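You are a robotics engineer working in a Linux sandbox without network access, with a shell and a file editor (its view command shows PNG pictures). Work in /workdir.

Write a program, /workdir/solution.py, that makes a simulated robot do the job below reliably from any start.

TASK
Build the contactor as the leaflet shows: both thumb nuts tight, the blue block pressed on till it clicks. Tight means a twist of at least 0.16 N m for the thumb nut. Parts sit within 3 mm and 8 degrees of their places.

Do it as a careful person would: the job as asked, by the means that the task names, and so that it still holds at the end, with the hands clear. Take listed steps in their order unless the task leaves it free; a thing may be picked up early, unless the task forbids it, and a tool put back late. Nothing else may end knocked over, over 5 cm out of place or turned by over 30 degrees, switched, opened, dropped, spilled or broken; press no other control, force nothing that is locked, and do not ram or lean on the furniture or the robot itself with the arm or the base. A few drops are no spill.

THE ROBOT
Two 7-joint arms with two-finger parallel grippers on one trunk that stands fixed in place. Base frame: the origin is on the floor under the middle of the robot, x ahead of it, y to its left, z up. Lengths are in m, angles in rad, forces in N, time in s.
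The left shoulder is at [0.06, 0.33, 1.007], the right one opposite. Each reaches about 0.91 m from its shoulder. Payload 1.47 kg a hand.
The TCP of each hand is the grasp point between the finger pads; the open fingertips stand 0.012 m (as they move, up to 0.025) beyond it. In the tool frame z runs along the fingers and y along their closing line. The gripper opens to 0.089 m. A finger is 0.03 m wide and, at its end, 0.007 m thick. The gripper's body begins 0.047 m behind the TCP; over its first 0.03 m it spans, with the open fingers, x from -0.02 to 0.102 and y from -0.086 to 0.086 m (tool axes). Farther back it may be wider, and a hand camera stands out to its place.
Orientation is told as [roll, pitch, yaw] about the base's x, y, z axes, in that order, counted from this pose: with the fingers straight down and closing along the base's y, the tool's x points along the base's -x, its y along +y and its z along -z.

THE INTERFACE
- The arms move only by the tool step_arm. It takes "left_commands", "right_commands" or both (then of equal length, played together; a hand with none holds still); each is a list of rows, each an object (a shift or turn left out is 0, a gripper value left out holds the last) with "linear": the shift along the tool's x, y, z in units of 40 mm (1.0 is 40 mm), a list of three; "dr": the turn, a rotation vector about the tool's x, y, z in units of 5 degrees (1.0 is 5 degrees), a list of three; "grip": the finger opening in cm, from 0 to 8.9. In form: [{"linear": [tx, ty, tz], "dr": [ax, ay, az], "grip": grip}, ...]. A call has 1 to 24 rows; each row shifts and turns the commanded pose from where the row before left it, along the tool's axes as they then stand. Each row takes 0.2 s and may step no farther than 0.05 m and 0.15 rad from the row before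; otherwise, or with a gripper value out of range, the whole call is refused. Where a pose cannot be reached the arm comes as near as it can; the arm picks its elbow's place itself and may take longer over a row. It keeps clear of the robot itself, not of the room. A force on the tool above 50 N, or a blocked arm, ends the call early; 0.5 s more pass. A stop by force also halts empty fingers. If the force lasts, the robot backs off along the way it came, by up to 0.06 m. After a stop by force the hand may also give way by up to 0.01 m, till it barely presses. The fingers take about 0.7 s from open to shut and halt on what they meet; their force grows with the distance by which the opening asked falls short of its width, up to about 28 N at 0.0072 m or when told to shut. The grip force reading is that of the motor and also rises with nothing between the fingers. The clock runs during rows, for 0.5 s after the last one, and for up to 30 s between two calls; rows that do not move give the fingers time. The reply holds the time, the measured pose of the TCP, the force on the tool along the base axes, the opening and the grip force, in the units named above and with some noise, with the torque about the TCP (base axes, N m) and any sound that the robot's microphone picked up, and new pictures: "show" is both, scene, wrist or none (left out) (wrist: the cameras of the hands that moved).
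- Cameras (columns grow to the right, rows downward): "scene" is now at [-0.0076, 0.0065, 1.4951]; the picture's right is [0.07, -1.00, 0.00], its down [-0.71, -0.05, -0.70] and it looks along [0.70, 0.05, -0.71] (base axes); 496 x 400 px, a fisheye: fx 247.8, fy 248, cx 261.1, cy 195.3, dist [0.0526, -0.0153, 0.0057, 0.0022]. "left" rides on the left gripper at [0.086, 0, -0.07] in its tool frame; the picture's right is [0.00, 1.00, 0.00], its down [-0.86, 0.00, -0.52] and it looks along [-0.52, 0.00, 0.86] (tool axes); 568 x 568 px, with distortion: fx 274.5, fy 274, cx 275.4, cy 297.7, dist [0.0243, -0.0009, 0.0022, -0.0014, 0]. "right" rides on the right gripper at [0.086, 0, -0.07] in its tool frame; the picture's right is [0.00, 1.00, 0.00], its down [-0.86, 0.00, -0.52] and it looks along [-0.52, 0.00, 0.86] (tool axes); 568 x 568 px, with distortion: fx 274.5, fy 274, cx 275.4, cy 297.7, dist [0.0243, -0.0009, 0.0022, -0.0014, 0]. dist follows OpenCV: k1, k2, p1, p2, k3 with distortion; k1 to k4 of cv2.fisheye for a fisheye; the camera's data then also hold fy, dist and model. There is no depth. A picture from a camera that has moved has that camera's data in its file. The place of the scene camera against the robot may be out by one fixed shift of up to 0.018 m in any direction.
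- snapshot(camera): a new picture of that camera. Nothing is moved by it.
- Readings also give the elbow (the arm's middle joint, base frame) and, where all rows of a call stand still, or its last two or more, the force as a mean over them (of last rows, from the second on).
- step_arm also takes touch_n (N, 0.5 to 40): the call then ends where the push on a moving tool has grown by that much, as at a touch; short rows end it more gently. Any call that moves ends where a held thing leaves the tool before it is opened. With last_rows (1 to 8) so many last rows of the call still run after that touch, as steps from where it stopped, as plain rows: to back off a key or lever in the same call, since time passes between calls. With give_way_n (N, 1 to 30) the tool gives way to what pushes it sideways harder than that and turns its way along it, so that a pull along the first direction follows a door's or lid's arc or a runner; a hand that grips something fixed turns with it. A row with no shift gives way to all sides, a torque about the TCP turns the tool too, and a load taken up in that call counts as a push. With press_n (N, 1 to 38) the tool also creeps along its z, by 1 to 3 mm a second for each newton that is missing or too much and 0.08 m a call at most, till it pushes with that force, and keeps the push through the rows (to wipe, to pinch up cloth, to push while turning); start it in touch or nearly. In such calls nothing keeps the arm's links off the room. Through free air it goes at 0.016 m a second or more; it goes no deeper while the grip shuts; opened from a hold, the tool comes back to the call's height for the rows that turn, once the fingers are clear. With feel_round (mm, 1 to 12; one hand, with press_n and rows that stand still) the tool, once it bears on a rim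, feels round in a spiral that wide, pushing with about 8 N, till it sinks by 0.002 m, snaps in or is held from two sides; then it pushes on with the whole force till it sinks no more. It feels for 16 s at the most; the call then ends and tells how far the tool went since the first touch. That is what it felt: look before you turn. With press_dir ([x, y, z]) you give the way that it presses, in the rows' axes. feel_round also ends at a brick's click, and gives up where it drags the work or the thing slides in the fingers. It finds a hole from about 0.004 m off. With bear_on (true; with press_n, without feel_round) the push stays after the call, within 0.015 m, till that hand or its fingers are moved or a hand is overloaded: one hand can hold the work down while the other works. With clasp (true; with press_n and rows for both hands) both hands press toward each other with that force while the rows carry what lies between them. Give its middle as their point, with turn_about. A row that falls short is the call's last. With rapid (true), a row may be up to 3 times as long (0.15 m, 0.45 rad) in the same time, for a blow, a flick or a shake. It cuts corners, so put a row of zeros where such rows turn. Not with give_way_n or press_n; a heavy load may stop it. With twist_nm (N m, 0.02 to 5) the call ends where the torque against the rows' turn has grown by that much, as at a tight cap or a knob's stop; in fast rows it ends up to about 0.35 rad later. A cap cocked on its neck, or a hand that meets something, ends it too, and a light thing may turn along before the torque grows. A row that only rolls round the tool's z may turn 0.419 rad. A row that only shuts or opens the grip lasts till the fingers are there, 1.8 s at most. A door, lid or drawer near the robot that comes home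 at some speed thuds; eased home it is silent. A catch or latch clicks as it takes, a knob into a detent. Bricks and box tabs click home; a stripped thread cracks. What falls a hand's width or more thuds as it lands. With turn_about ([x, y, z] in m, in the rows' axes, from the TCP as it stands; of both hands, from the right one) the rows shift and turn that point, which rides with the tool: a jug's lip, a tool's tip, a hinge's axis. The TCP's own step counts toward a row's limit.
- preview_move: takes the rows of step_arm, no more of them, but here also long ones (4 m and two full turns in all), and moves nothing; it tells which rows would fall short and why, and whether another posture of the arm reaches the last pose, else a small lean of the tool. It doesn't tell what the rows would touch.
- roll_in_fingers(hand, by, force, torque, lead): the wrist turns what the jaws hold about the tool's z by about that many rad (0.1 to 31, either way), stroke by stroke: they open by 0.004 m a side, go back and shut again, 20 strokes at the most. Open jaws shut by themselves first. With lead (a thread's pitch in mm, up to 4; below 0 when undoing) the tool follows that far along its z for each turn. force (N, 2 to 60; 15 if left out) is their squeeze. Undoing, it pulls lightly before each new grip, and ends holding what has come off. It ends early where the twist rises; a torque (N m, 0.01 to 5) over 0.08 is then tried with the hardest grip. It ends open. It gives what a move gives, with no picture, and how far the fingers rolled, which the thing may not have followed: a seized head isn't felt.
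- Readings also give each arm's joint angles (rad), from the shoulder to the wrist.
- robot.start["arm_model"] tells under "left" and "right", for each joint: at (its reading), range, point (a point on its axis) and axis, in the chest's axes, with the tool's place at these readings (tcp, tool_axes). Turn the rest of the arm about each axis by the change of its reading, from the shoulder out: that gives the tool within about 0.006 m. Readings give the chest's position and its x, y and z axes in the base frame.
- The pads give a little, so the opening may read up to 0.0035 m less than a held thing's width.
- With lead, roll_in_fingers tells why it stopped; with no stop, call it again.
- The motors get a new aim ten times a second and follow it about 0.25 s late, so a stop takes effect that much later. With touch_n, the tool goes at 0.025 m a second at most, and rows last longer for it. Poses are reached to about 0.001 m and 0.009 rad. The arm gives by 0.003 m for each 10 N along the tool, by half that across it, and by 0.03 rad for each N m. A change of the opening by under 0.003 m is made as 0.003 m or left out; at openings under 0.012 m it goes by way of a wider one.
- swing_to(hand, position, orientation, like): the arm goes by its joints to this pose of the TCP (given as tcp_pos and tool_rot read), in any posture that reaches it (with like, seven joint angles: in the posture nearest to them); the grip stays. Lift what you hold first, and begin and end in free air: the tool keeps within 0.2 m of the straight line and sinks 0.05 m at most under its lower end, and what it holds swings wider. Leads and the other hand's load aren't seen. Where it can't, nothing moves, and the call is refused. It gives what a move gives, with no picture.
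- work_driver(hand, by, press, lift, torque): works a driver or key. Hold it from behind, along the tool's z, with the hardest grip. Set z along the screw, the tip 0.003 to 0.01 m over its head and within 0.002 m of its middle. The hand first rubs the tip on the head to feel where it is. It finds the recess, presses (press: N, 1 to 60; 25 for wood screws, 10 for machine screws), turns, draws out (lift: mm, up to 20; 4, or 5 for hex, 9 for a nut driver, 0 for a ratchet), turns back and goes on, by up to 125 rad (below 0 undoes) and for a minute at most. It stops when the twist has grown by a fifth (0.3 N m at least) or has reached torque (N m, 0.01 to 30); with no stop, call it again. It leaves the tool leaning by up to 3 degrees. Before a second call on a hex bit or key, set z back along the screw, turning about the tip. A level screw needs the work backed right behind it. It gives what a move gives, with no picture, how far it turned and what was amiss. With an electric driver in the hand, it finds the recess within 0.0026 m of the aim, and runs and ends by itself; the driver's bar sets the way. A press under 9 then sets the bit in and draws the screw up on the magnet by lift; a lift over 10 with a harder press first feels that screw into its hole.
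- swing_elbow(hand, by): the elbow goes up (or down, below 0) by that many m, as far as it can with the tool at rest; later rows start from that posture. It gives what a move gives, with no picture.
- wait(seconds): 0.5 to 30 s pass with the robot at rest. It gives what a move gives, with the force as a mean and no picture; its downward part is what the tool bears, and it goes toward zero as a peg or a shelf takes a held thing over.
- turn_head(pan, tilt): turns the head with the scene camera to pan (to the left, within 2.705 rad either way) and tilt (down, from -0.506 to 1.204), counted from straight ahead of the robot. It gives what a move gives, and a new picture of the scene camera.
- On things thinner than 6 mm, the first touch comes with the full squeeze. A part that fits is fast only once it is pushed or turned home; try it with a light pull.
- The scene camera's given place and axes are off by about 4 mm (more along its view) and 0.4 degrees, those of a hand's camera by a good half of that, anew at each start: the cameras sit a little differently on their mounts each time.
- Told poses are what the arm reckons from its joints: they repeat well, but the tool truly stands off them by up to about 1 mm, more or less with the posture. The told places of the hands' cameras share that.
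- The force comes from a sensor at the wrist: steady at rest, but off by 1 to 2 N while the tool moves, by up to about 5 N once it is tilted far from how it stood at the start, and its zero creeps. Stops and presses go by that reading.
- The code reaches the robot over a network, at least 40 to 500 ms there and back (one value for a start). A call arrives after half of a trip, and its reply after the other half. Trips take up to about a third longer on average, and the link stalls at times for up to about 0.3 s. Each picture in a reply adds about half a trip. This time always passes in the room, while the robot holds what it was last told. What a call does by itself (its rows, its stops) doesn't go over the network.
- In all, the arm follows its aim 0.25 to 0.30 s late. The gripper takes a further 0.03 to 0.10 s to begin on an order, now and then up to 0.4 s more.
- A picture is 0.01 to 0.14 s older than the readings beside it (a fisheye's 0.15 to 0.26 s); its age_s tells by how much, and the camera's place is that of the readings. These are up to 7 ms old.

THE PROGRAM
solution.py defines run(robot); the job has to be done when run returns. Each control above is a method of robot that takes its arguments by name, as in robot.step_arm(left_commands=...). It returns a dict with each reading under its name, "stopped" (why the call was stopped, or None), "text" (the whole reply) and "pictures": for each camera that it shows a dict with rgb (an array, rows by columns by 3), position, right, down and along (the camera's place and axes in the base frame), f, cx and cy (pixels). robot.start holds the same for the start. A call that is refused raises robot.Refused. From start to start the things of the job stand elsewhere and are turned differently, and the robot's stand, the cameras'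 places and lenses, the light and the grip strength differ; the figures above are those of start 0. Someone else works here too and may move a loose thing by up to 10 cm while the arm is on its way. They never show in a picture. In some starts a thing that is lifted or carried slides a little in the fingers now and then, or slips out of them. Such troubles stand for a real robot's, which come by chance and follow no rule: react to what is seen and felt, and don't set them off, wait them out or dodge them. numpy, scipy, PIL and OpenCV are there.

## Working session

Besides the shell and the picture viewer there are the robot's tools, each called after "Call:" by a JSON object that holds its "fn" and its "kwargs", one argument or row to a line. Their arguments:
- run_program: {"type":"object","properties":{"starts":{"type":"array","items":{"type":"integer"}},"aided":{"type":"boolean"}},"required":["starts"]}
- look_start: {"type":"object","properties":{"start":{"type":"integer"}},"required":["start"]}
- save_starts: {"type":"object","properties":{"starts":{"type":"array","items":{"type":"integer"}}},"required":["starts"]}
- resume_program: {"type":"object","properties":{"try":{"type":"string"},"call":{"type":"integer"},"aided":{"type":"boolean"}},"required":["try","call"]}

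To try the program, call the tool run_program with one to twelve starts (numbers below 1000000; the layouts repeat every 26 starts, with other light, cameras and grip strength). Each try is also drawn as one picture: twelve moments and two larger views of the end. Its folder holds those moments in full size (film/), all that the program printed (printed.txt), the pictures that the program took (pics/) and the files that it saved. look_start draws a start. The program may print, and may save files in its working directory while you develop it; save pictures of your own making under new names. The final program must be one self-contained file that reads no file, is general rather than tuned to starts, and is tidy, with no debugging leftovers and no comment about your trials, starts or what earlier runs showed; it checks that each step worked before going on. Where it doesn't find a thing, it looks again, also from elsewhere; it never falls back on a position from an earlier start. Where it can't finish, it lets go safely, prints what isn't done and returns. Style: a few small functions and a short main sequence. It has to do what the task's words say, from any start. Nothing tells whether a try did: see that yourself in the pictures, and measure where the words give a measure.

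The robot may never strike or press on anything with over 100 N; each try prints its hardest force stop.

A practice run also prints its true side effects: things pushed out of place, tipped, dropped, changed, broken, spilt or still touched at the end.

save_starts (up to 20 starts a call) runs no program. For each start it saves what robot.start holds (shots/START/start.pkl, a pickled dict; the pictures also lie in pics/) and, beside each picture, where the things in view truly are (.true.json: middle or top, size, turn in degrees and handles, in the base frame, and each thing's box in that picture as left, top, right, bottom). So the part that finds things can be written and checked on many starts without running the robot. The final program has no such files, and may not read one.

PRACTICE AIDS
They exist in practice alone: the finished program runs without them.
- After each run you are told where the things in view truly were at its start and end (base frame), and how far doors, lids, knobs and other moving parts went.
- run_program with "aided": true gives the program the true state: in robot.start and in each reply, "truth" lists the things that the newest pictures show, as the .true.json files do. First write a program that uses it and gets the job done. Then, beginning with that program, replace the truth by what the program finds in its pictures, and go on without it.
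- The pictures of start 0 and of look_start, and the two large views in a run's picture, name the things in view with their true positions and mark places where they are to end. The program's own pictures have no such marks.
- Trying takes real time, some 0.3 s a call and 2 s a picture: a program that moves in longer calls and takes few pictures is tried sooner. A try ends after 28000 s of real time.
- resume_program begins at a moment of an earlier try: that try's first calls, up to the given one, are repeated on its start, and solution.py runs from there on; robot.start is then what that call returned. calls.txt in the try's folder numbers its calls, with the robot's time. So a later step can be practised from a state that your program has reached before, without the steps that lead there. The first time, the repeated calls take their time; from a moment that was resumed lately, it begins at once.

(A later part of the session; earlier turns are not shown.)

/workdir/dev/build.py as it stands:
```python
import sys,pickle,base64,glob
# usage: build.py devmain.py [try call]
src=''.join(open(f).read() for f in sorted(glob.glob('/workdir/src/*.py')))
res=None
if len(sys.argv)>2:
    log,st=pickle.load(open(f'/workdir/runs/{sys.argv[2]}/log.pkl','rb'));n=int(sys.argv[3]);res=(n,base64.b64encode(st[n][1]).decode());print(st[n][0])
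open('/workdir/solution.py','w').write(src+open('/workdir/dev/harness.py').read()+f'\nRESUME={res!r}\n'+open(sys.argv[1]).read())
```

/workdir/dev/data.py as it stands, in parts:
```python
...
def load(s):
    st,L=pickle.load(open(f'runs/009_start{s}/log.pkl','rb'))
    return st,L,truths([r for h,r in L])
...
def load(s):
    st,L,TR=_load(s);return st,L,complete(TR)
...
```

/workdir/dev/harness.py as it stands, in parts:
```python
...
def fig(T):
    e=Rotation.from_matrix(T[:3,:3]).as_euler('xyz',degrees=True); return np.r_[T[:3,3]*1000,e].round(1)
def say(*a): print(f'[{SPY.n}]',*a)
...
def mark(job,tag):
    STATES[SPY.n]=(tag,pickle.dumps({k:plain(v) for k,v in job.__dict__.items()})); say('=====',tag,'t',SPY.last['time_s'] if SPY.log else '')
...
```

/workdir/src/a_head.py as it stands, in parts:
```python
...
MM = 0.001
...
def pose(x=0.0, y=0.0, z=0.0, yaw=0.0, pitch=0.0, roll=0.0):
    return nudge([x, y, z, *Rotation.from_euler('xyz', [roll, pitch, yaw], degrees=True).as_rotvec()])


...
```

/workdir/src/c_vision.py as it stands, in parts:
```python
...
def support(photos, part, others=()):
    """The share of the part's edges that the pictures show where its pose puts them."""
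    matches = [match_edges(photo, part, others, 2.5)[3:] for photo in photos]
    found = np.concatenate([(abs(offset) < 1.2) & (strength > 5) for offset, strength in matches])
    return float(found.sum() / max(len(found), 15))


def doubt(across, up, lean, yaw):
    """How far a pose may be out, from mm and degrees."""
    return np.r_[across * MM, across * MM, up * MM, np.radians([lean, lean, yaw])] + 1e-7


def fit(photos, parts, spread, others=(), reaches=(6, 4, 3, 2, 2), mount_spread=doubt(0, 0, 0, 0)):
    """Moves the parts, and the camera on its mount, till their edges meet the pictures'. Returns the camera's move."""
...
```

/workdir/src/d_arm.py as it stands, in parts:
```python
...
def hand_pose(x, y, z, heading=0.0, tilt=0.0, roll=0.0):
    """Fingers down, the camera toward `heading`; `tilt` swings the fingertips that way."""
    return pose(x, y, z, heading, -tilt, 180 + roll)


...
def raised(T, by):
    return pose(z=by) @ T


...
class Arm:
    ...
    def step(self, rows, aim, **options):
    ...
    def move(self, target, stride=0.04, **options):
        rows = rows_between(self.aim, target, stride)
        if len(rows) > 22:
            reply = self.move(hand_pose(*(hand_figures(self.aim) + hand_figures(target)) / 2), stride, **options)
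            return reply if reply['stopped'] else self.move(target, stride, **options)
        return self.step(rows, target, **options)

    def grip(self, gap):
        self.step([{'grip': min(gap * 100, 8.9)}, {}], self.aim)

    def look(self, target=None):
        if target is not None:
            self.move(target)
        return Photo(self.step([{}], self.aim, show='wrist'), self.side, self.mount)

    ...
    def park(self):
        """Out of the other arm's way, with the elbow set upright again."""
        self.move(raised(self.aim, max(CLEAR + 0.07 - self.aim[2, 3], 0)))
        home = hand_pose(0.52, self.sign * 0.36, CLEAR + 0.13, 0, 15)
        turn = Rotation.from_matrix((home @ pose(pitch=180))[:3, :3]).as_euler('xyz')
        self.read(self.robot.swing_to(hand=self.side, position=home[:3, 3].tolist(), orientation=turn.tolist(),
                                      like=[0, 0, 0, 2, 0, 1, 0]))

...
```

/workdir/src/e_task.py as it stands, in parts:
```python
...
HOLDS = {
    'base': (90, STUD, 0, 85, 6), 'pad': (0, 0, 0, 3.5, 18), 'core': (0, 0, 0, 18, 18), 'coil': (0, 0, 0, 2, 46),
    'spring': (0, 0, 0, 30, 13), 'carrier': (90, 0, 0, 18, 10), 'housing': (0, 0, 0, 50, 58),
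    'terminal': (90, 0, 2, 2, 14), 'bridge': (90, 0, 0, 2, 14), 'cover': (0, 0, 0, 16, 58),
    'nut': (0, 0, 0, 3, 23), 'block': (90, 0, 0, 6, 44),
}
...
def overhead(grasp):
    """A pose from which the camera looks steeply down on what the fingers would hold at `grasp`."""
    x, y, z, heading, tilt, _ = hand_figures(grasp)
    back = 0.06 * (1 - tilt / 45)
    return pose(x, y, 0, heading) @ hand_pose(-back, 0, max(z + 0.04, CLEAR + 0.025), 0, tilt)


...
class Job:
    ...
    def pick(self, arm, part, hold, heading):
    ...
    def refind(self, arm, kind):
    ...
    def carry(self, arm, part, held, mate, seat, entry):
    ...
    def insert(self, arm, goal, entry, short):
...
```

```bash
cd /workdir && tail -14 runs/013_start31/calls.txt | cut -c1-200; head -3 runs/013_start31/calls.txt | cut -c1-200; python3 - <<'E'
import sys;sys.path.insert(0,'dev')
from data import *
log,st=pickle.load(open('runs/013_start31/log.pkl','rb'))
print(st.keys())
s=pickle.loads(st[561][1])
for k,v in s.items():
    if isinstance(v,list): print(k,[(x[1]['kind'],x[1]['pose'][:3,3].round(3).tolist()) for x in v])
    else: print(k)
print(log[560][2]['text'][:1500])
E
python3 dev/show.py 2>&1 | head -3; cat dev/show.py
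```

```text
548 1006.2 s step_arm
549 1007.3 s step_arm
550 1009.0 s step_arm
551 1010.0 s step_arm
552 1011.1 s step_arm
553 1014.6 s step_arm
554 1017.7 s step_arm
555 1018.8 s step_arm
556 1081.4 s roll_in_fingers
557 1082.4 s step_arm
558 1143.1 s roll_in_fingers
559 1144.1 s step_arm
560 1178.1 s roll_in_fingers
561 1179.1 s step_arm
1 0.9 s step_arm
2 4.8 s swing_to
3 5.9 s step_arm
dict_keys([561])
left
right
loose [('block', [0.737, -0.381, 0.748]), ('nut', [0.62, 0.069, 0.877]), ('nut', [0.646, -0.41, 0.748])]
built [('base', [0.617, 0.009, 0.741]), ('pad', [0.616, 0.008, 0.745]), ('core', [0.615, 0.008, 0.754]), ('coil', [0.615, 0.008, 0.765]), ('spring', [0.617, 0.07, 0.749]), ('spring', [0.616, -0.053, 0.748]), ('carrier', [0.617, 0.008, 0.795]), ('housing', [0.616, 0.008, 0.747]), ('terminal', [0.599, 0.043, 0.818]), ('terminal', [0.598, 0.009, 0.818]), ('terminal', [0.597, -0.025, 0.817]), ('terminal', [0.636, 0.042, 0.817]), ('terminal', [0.635, 0.008, 0.818]), ('terminal', [0.633, -0.026, 0.818]), ('bridge', [0.617, 0.042, 0.833]), ('bridge', [0.617, 0.008, 0.835]), ('bridge', [0.616, -0.026, 0.834]), ('cover', [0.616, 0.008, 0.818])]
held
goal
time_s: 1178.1
left_tcp_pos: [0.5201, 0.3596, 1.0114]
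left_tool_rot: [0.002, 0.262, -3.14]
left_wrist_force: [-0.6, -0.3, 0.1]
left_mean force: [-0.57, -0.27, -0.05]
left_moment: [0.01, -0.11, 0.02]
left_finger_gap: 0.0664
left_grasp_force: 0.1
left_joint angles: [-0.113, -0.241, 0.038, 2.246, 0.038, 0.876, -0.094]
left_elbow: [0.0408, 0.3263, 1.304]
right_tcp_pos: [0.6177, 0.0695, 0.8831]
right_tool_rot: [-0.002, -0.01, -2.672]
right_wrist_force: [-0.3, -0.1, -0.2]
right_mean force: [-0.36, 0.05, -0.25]
right_moment: [0.03, -0.05, 0.05]
right_finger_gap: 0.0365
right_grasp_force: 0.1
right_joint angles: [0.552, 0.901, 0.138, 0.948, -0.106, 1.309, 0.195]
right_elbow: [0.2789, -0.1869, 1.1479]
chest position: [-0.0001, -0.0001, 1.007]
chest axes: [[1.0, 0.0, 0.0], [0.0, 1.0, 0.0], [0.0, 0.0, 1.0]]
head pan, tilt: [0.033, 0.81]
stops so far: 1, the hardest at 118 N
fingers rolled: 4.485
strokes: 4
stopped: the twist at the wrist rose to the torque asked for
Traceback (most recent call last):
  File "/workdir/dev/show.py", line 3, in <module>
    out,sc,cols,rot=sys.argv[1],float(sys.argv[2]),int(sys.argv[3]),int(sys.argv[4])
import sys,cv2,numpy as np
# usage: show.py out scale cols rot180 files...
out,sc,cols,rot=sys.argv[1],float(sys.argv[2]),int(sys.argv[3]),int(sys.argv[4])
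ims=[]
for f in sys.argv[5:]:
    crop=None
    if ':' in f:
        f,c=f.split(':');crop=list(map(int,c.split(',')))
    im=cv2.imread(f)
    if rot: im=im[::-1,::-1]
    if crop: im=im[crop[1]:crop[3],crop[0]:crop[2]]
    ims.append(cv2.resize(im,None,fx=sc,fy=sc,interpolation=cv2.INTER_CUBIC if sc>=1 else cv2.INTER_AREA))
h=max(i.shape[0] for i in ims);w=max(i.shape[1] for i in ims)
ims=[cv2.copyMakeBorder(i,0,h-i.shape[0],0,w-i.shape[1],0) for i in ims]
while len(ims)%cols: ims.append(ims[0]*0)
cv2.imwrite(out,np.vstack([np.hstack(ims[i:i+cols]) for i in range(0,len(ims),cols)]))
```

```bash
cd /workdir && python3 dev/show.py pics/a.png 0.5 4 1 runs/004_start6/pics/00[2-9]_right.png runs/004_start6/pics/01?_right.png
cat > dev/m3.py <<'E'
def ex(r): return {k:v for k,v in r.items() if not k.startswith(('left','right','chest','head','truth','pictures','text','stops so','stopped in')) and (v or ' ' in k)}
def devmain(robot,job):
    arm=job.right
    nut=[p for p in job.loose if p.kind=='nut' and p.pose[2,3]>.8][0];job.loose.remove(nut);job.built.append(nut);nut.pose[2,3]=.855
    arm.park()
    part=[p for p in job.loose if p.kind=='block'][0];job.loose.remove(part)
    part=job.refind(arm,'block')
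    mate=[p for p in job.built if p.kind=='cover'][0];seat=pose(z=.036)
    held=job.pick(arm,part,HOLDS['block'],0)
    held=job.carry(arm,part,held,mate,seat,.008)
    job.held=held;goal=job.goal=mate.pose@seat@inv(held);mark(job,'hover')
    r=arm.move(raised(goal,-.002),.001,touch_n=2);say('touch',(arm.pose-goal)[:3,3]*1000,arm.force,ex(r))
    arm.look()
    for f in (10,20,28,36):
        r=arm.step([{}]*8,arm.aim,press_n=f);say('press',f,(arm.pose-goal)[:3,3]*1000,arm.force,ex(r))
        ph=arm.look();part.pose=arm.pose@held;fit([ph],[part],doubt(.3,3,.1,1),job.parts);say('in hand',fig(inv(arm.pose)@part.pose))
        if 'click' in r['text']: break
    arm.grip(arm.gap+.01)
    photos=[arm.look(raised(arm.aim,.05)),arm.look(overhead(hand_pose(*part.middle))),arm.look(hand_pose(.52,0,.93,0,35))]
    fit(photos,[part],doubt(2,4,1,2),job.parts);fit(photos,[mate],doubt(2,4,1,2),job.parts)
    say('seated',fig(inv(mate.pose)@part.pose),[round(support([p],part,job.parts),2) for p in photos])
    say([(t['name'],t['centre'],t['foot_top_z'],t['yaw']) for t in SPY.last['truth'] if any(k in t['name'] for k in('block','cover','nut'))])
    mark(job,'end')
E
python3 dev/build.py dev/m3.py 013_start31 561
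```

```text
screwed
```

View /workdir/pics/a.png

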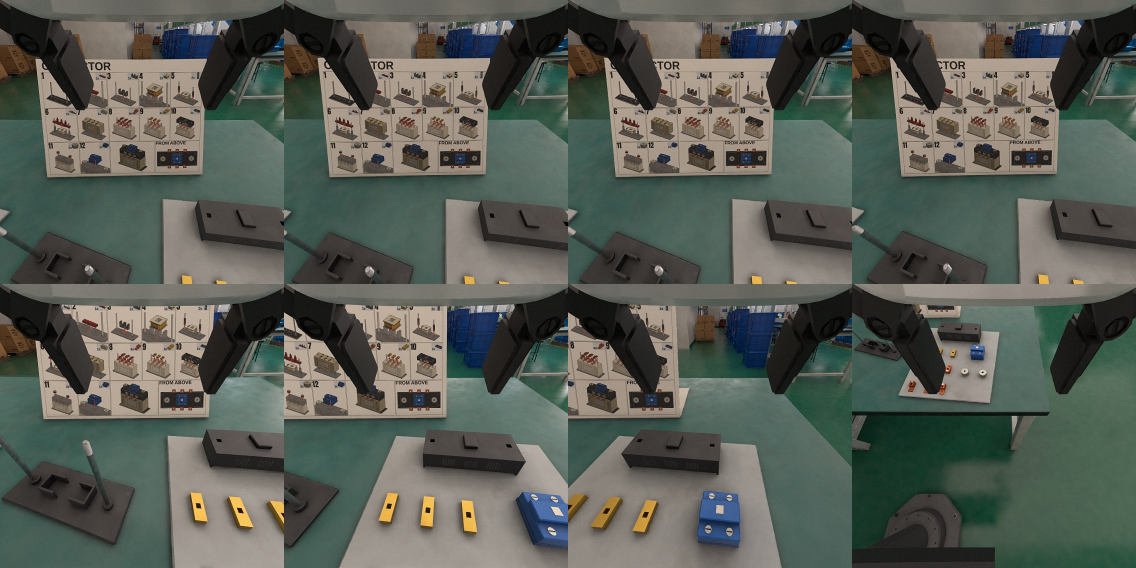

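Call:
{"fn": "resume_program", "kwargs": {
  "try": "013_start31",
  "call": 561,
  "aided": true
}}

```text
start 31: the program ran to its end; ended at 1248 s after 37 calls; force stops 0; side effects: none; picture: runs/014_start31/film.png
truly, at the start (base frame, m): contactor base middle [0.717, -0.002, 0.804], turned -84.0 degrees; buffer pad middle [0.627, 0.188, 0.752], turned -78.0 degrees; magnet core middle [0.701, 0.203, 0.766], turned -78.0 degrees; contactor coil middle [0.615, 0.318, 0.76], turned -78.0 degrees; return spring middle [0.703, 0.311, 0.77], turned -78.0 degrees; armature carrier middle [0.777, 0.255, 0.774], turned -78.0 degrees; contactor housing middle [0.847, 0.331, 0.788], turned -78.0 degrees; copper terminal middle [0.578, -0.19, 0.754], turned 90.0 degrees; copper terminal middle [0.662, -0.191, 0.754], turned -90.0 degrees; contact bridge middle [0.734, -0.191, 0.752], turned -90.0 degrees; copper terminal middle [0.577, -0.24, 0.754], turned 90.0 degrees; copper terminal middle [0.662, -0.241, 0.754], turned -90.0 degrees; contact bridge middle [0.733, -0.241, 0.752], turned -90.0 degrees; copper terminal middle [0.577, -0.29, 0.754], turned 90.0 degrees; copper terminal middle [0.661, -0.291, 0.754], turned -90.0 degrees; contact bridge middle [0.733, -0.291, 0.752], turned -90.0 degrees
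truly, at the end (base frame, m): contactor base middle [0.619, 0.009, 0.804], turned -91.0 degrees; contactor housing middle [0.618, 0.009, 0.786], turned -91.0 degrees; copper terminal middle [0.595, 0.044, 0.824], turned 89.0 degrees; copper terminal middle [0.594, 0.01, 0.824], turned 88.0 degrees; copper terminal middle [0.593, -0.024, 0.824], turned 88.0 degrees; arc cover middle [0.619, 0.009, 0.839], turned -91.0 degrees; thumb nut middle [0.621, 0.071, 0.861], turned -107.0 degrees; auxiliary block middle [0.619, 0.009, 0.87], turned -91.0 degrees; kitting board middle [0.736, 0.277, 0.751], turned -78.0 degrees; kitting board middle [0.708, -0.301, 0.744], turned -90.0 degrees
[571] seen block [ 712.7 -383.7  748.    -0.     0.   -46.7] moved [ 0.2  0.4  0.  -0.   0.   0. ] [1.0, 0.91]
[573] gripped 0.044 [-0.4  0.  -0.1] [43.29 -0.11 -0.29] [   0.2   -0.7   29.3 -179.9   -0.3   90. ]
[574] in hand [  -0.2   -1.    29.3 -179.9   -0.3   90.2] 0.76 0.044 [-0.2  0.   0. ]
[578] in hand [ -1.   -0.6  29.3 180.   -0.3  90. ] 0.76 0.044 [-0.3  0.2 -0.7]
[578] mate [615.9   8.2 818.5  -0.    0.1 -91.4] 0.79
[581] in hand [ -0.7  -0.6  29.3 180.   -0.3  90. ] 0.79 0.044 [-0.3 -0.1 -0.7]
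[581] mate [616.1   8.1 818.3  -0.    0.1 -91.5] [0.91, 0.79]
[581] ===== hover t 1216.3
[582] touch [0.84 0.5  1.09] [-0.4 -0.1  0. ] {'stopped': "stopped in row 17 (right hand): the force on the tool changed by as much as was asked; the commanded pose now lies on the row's line, as far along as the tool got", 'time_s': 1220.9}
[584] press 10 [1.04 0.7  0.89] [-2.8 -1.2  9.8] {'time_s': 1224.5}
[585] in hand [ -0.4  -0.4  28.8 179.9  -0.3  90. ]
[586] press 20 [ 1.44  0.6  -0.41] [-8.2 -4.5 19.8] {'time_s': 1228.1, 'heard': 'snap'}
[587] in hand [ -0.5  -0.7  28.5 180.   -0.3  90.2]
[588] press 28 [ 1.74  1.1  -0.41] [-9.7 -5.9 27.3] {'time_s': 1231.8}
[589] in hand [ -0.3  -0.8  28.6 179.9  -0.3  90.1]
[590] press 36 [ 4.14  1.6  -5.91] [-9.4 -7.4 34.7] {'time_s': 1235.5}
[591] in hand [  -0.3   -0.9   28.6 -179.9   -0.3   89.5]
[598] seated [-0.6  3.  31.6  1.6  0.7  0.1] [0.32, 0.24, 0.92]
[598] [('arc cover', [0.619, 0.009, 0.839], [0.818, 0.861], -91.0), ('thumb nut', [0.621, 0.071, 0.861], [0.854, 0.868], -107.0), ('auxiliary block', [0.619, 0.009, 0.87], [0.854, 0.886], -91.0)]
[598] ===== end t 1247.5
```

```bash
cd /workdir && python3 dev/show.py pics/a.png 3 1 1 runs/004_start6/pics/007_right.png:60,40,470,280
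```

```text
(no output)
```

View /workdir/pics/a.png

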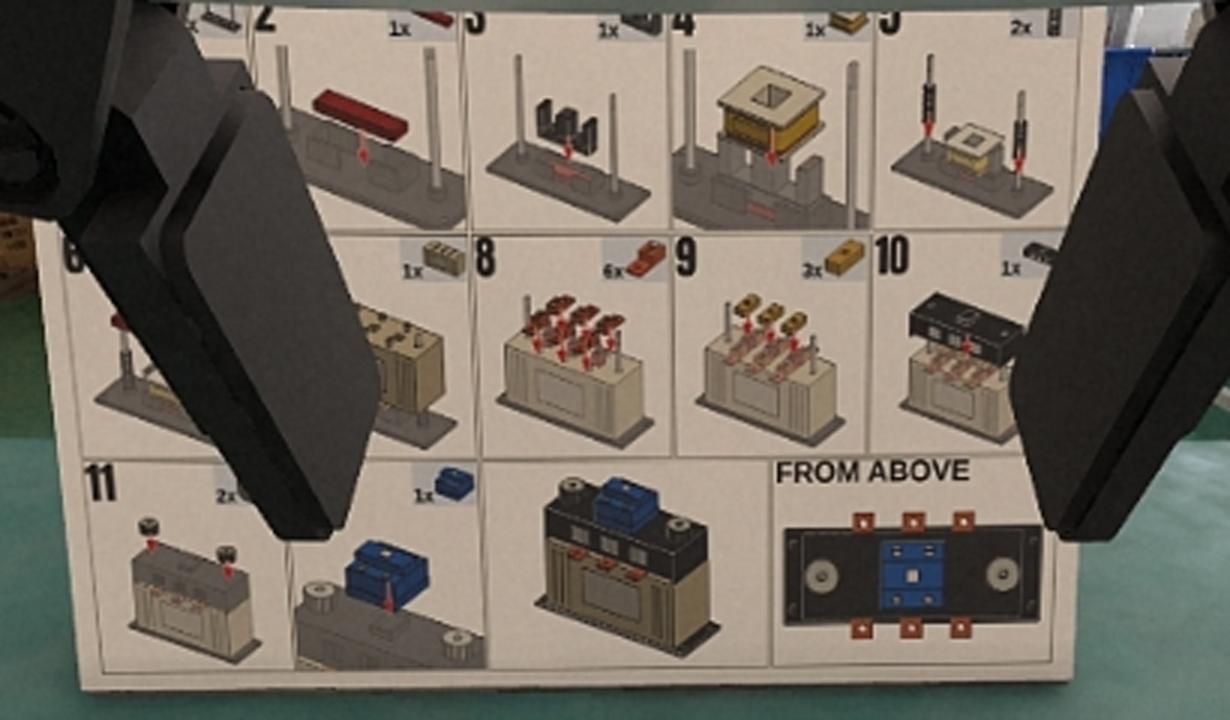

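```bash
cd /workdir
cat > dev/m4.py <<'E'
def ex(r): return {k:str(v)[:60] for k,v in r.items() if not k.startswith(('left','right','chest','head','truth','pictures','text','stops so','stopped','time')) and (v or ' ' in k)}
def tr(*ks): return [(t['name'][-7:],t['centre'],t['yaw'],t['tilt']) for t in SPY.last['truth'] if any(k in t['name'] for k in ks)]
def devmain(robot,job):
    arm=job.left;goal=job.goal;R=job.right
    off=lambda:(arm.pose-goal)[:3,3]*1000
    R.move(hand_pose(.50,-.17,.90,50,55))
    for k,(dx,dy) in enumerate([(0,0),(-1,0),(1,0),(0,1),(0,-1),(0,0),(-2,0),(2,0)]):
        aim=pose(dx*MM,dy*MM)@goal
        arm.move(raised(arm.aim,.066+goal[2,3]-arm.aim[2,3]),.005)
        arm.move(raised(aim,.066),.005)
        r=arm.move(raised(aim,-.003),.003,touch_n=3);say('peck',dx,dy,off(),arm.force,ex(r))
        if k<3: R.look();say(tr('base','coil','housing','carrier'))
        if off()[2]>5:
            r=arm.step([{}]*10,arm.aim,press_n=6);say('  press',off(),arm.force,r['left_moment'],ex(r))
    mark(job,'end')
E
python3 dev/build.py dev/m4.py 012_start31 251
```

```text
hover
```

Call:
{"fn": "resume_program", "kwargs": {
  "try": "012_start31",
  "call": 251,
  "aided": true
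}}

```text
start 31: the program ran to its end; ended at 572 s after 36 calls; force stops 0; side effects: contactor housing is still touched; picture: runs/015_start31/film.png
truly, at the start (base frame, m): contactor base middle [0.717, -0.002, 0.804], turned -84.0 degrees; buffer pad middle [0.627, 0.188, 0.752], turned -78.0 degrees; magnet core middle [0.701, 0.203, 0.766], turned -78.0 degrees; contactor coil middle [0.615, 0.318, 0.76], turned -78.0 degrees; return spring middle [0.703, 0.311, 0.77], turned -78.0 degrees; armature carrier middle [0.777, 0.255, 0.774], turned -78.0 degrees; contactor housing middle [0.847, 0.331, 0.788], turned -78.0 degrees; copper terminal middle [0.578, -0.19, 0.754], turned 90.0 degrees; copper terminal middle [0.662, -0.191, 0.754], turned -90.0 degrees; contact bridge middle [0.734, -0.191, 0.752], turned -90.0 degrees; copper terminal middle [0.577, -0.24, 0.754], turned 90.0 degrees; copper terminal middle [0.662, -0.241, 0.754], turned -90.0 degrees; contact bridge middle [0.733, -0.241, 0.752], turned -90.0 degrees; copper terminal middle [0.577, -0.29, 0.754], turned 90.0 degrees; copper terminal middle [0.661, -0.291, 0.754], turned -90.0 degrees; contact bridge middle [0.733, -0.291, 0.752], turned -90.0 degrees
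truly, at the end (base frame, m): contactor base middle [0.616, 0.007, 0.804], turned -90.0 degrees; contactor coil middle [0.616, 0.008, 0.777], turned -90.0 degrees; return spring middle [0.615, -0.054, 0.776], turned -74.0 degrees; armature carrier middle [0.616, 0.007, 0.82], turned -90.0 degrees; contactor housing middle [0.619, 0.008, 0.842], turned -90.0 degrees; copper terminal middle [0.578, -0.19, 0.754], turned 90.0 degrees; copper terminal middle [0.662, -0.191, 0.754], turned -90.0 degrees; contact bridge middle [0.734, -0.191, 0.752], turned -90.0 degrees; copper terminal middle [0.577, -0.24, 0.754], turned 90.0 degrees; copper terminal middle [0.662, -0.241, 0.754], turned -90.0 degrees; contact bridge middle [0.733, -0.241, 0.752], turned -90.0 degrees; copper terminal middle [0.577, -0.29, 0.754], turned 90.0 degrees; copper terminal middle [0.661, -0.291, 0.754], turned -90.0 degrees; contact bridge middle [0.733, -0.291, 0.752], turned -90.0 degrees; arc cover middle [0.828, -0.302, 0.769], turned -90.0 degrees; thumb nut middle [0.648, -0.351, 0.755], turned -90.0 degrees
[255] peck 0 0 [ 0.38 -0.04 42.25] [ 0.  -0.2 -1.5] {}
[256] [('or base', [0.616, 0.007, 0.804], -90.0, 0), ('or coil', [0.616, 0.007, 0.777], -90.0, 0), ('carrier', [0.616, 0.007, 0.82], -90.0, 0), ('housing', [0.616, 0.008, 0.828], -90.0, 1)]
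[257]   press [ 0.78 -0.44 40.35] [-2.3  0.9  3.8] [-0.37, -0.06, -0.03] {}
[260] peck -1 0 [-0.72  0.06 41.25] [ 0.  -0.5 -1.5] {}
[261] [('or base', [0.616, 0.007, 0.804], -90.0, 0), ('or coil', [0.616, 0.007, 0.777], -90.0, 0), ('carrier', [0.616, 0.007, 0.82], -90.0, 0), ('housing', [0.615, 0.008, 0.828], -90.0, 0)]
[262]   press [-1.02 -0.24 13.85] [ 2.  -0.2 -1.2] [-0.03, -0.06, -0.06] {}
[265] peck 1 0 [ 0.88  0.06 55.55] [-0.6  0.4 -1.4] {}
[266] [('or base', [0.616, 0.007, 0.804], -90.0, 0), ('or coil', [0.616, 0.008, 0.777], -90.0, 0), ('carrier', [0.616, 0.007, 0.82], -90.0, 0), ('housing', [0.617, 0.008, 0.841], -90.0, 1)]
[267]   press [ 0.58 -0.24 39.95] [-3.3  2.1  4.5] [-0.37, -0.02, -0.01] {}
[270] peck 0 1 [ 0.08  0.16 42.05] [-0.8  0.2 -0.1] {}
[271]   press [ 0.38  0.16 41.75] [-2.2  0.8  4.4] [0.26, -0.05, 0.1] {}
[275] peck 0 -1 [ 0.48 -0.64  0.35] [ 0.1 -0.1  0.4] {}
[279] peck 0 0 [-0.22  0.16  0.15] [-0.2  0.3 -0.9] {}
[282] peck -2 0 [-1.82 -0.24 55.25] [ 1.2  0.3 -1.4] {}
[283]   press [-1.22 -0.04 41.65] [0.  0.7 5.5] [0.2, -0.06, 0.01] {}
[286] peck 2 0 [ 2.58  0.06 55.45] [-0.2  0.2 -0.2] {}
[287]   press [ 3.08 -0.24 55.45] [-0.8  1.2  5.1] [0.02, 0.03, -0.01] {}
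[287] ===== end t 571.8
```

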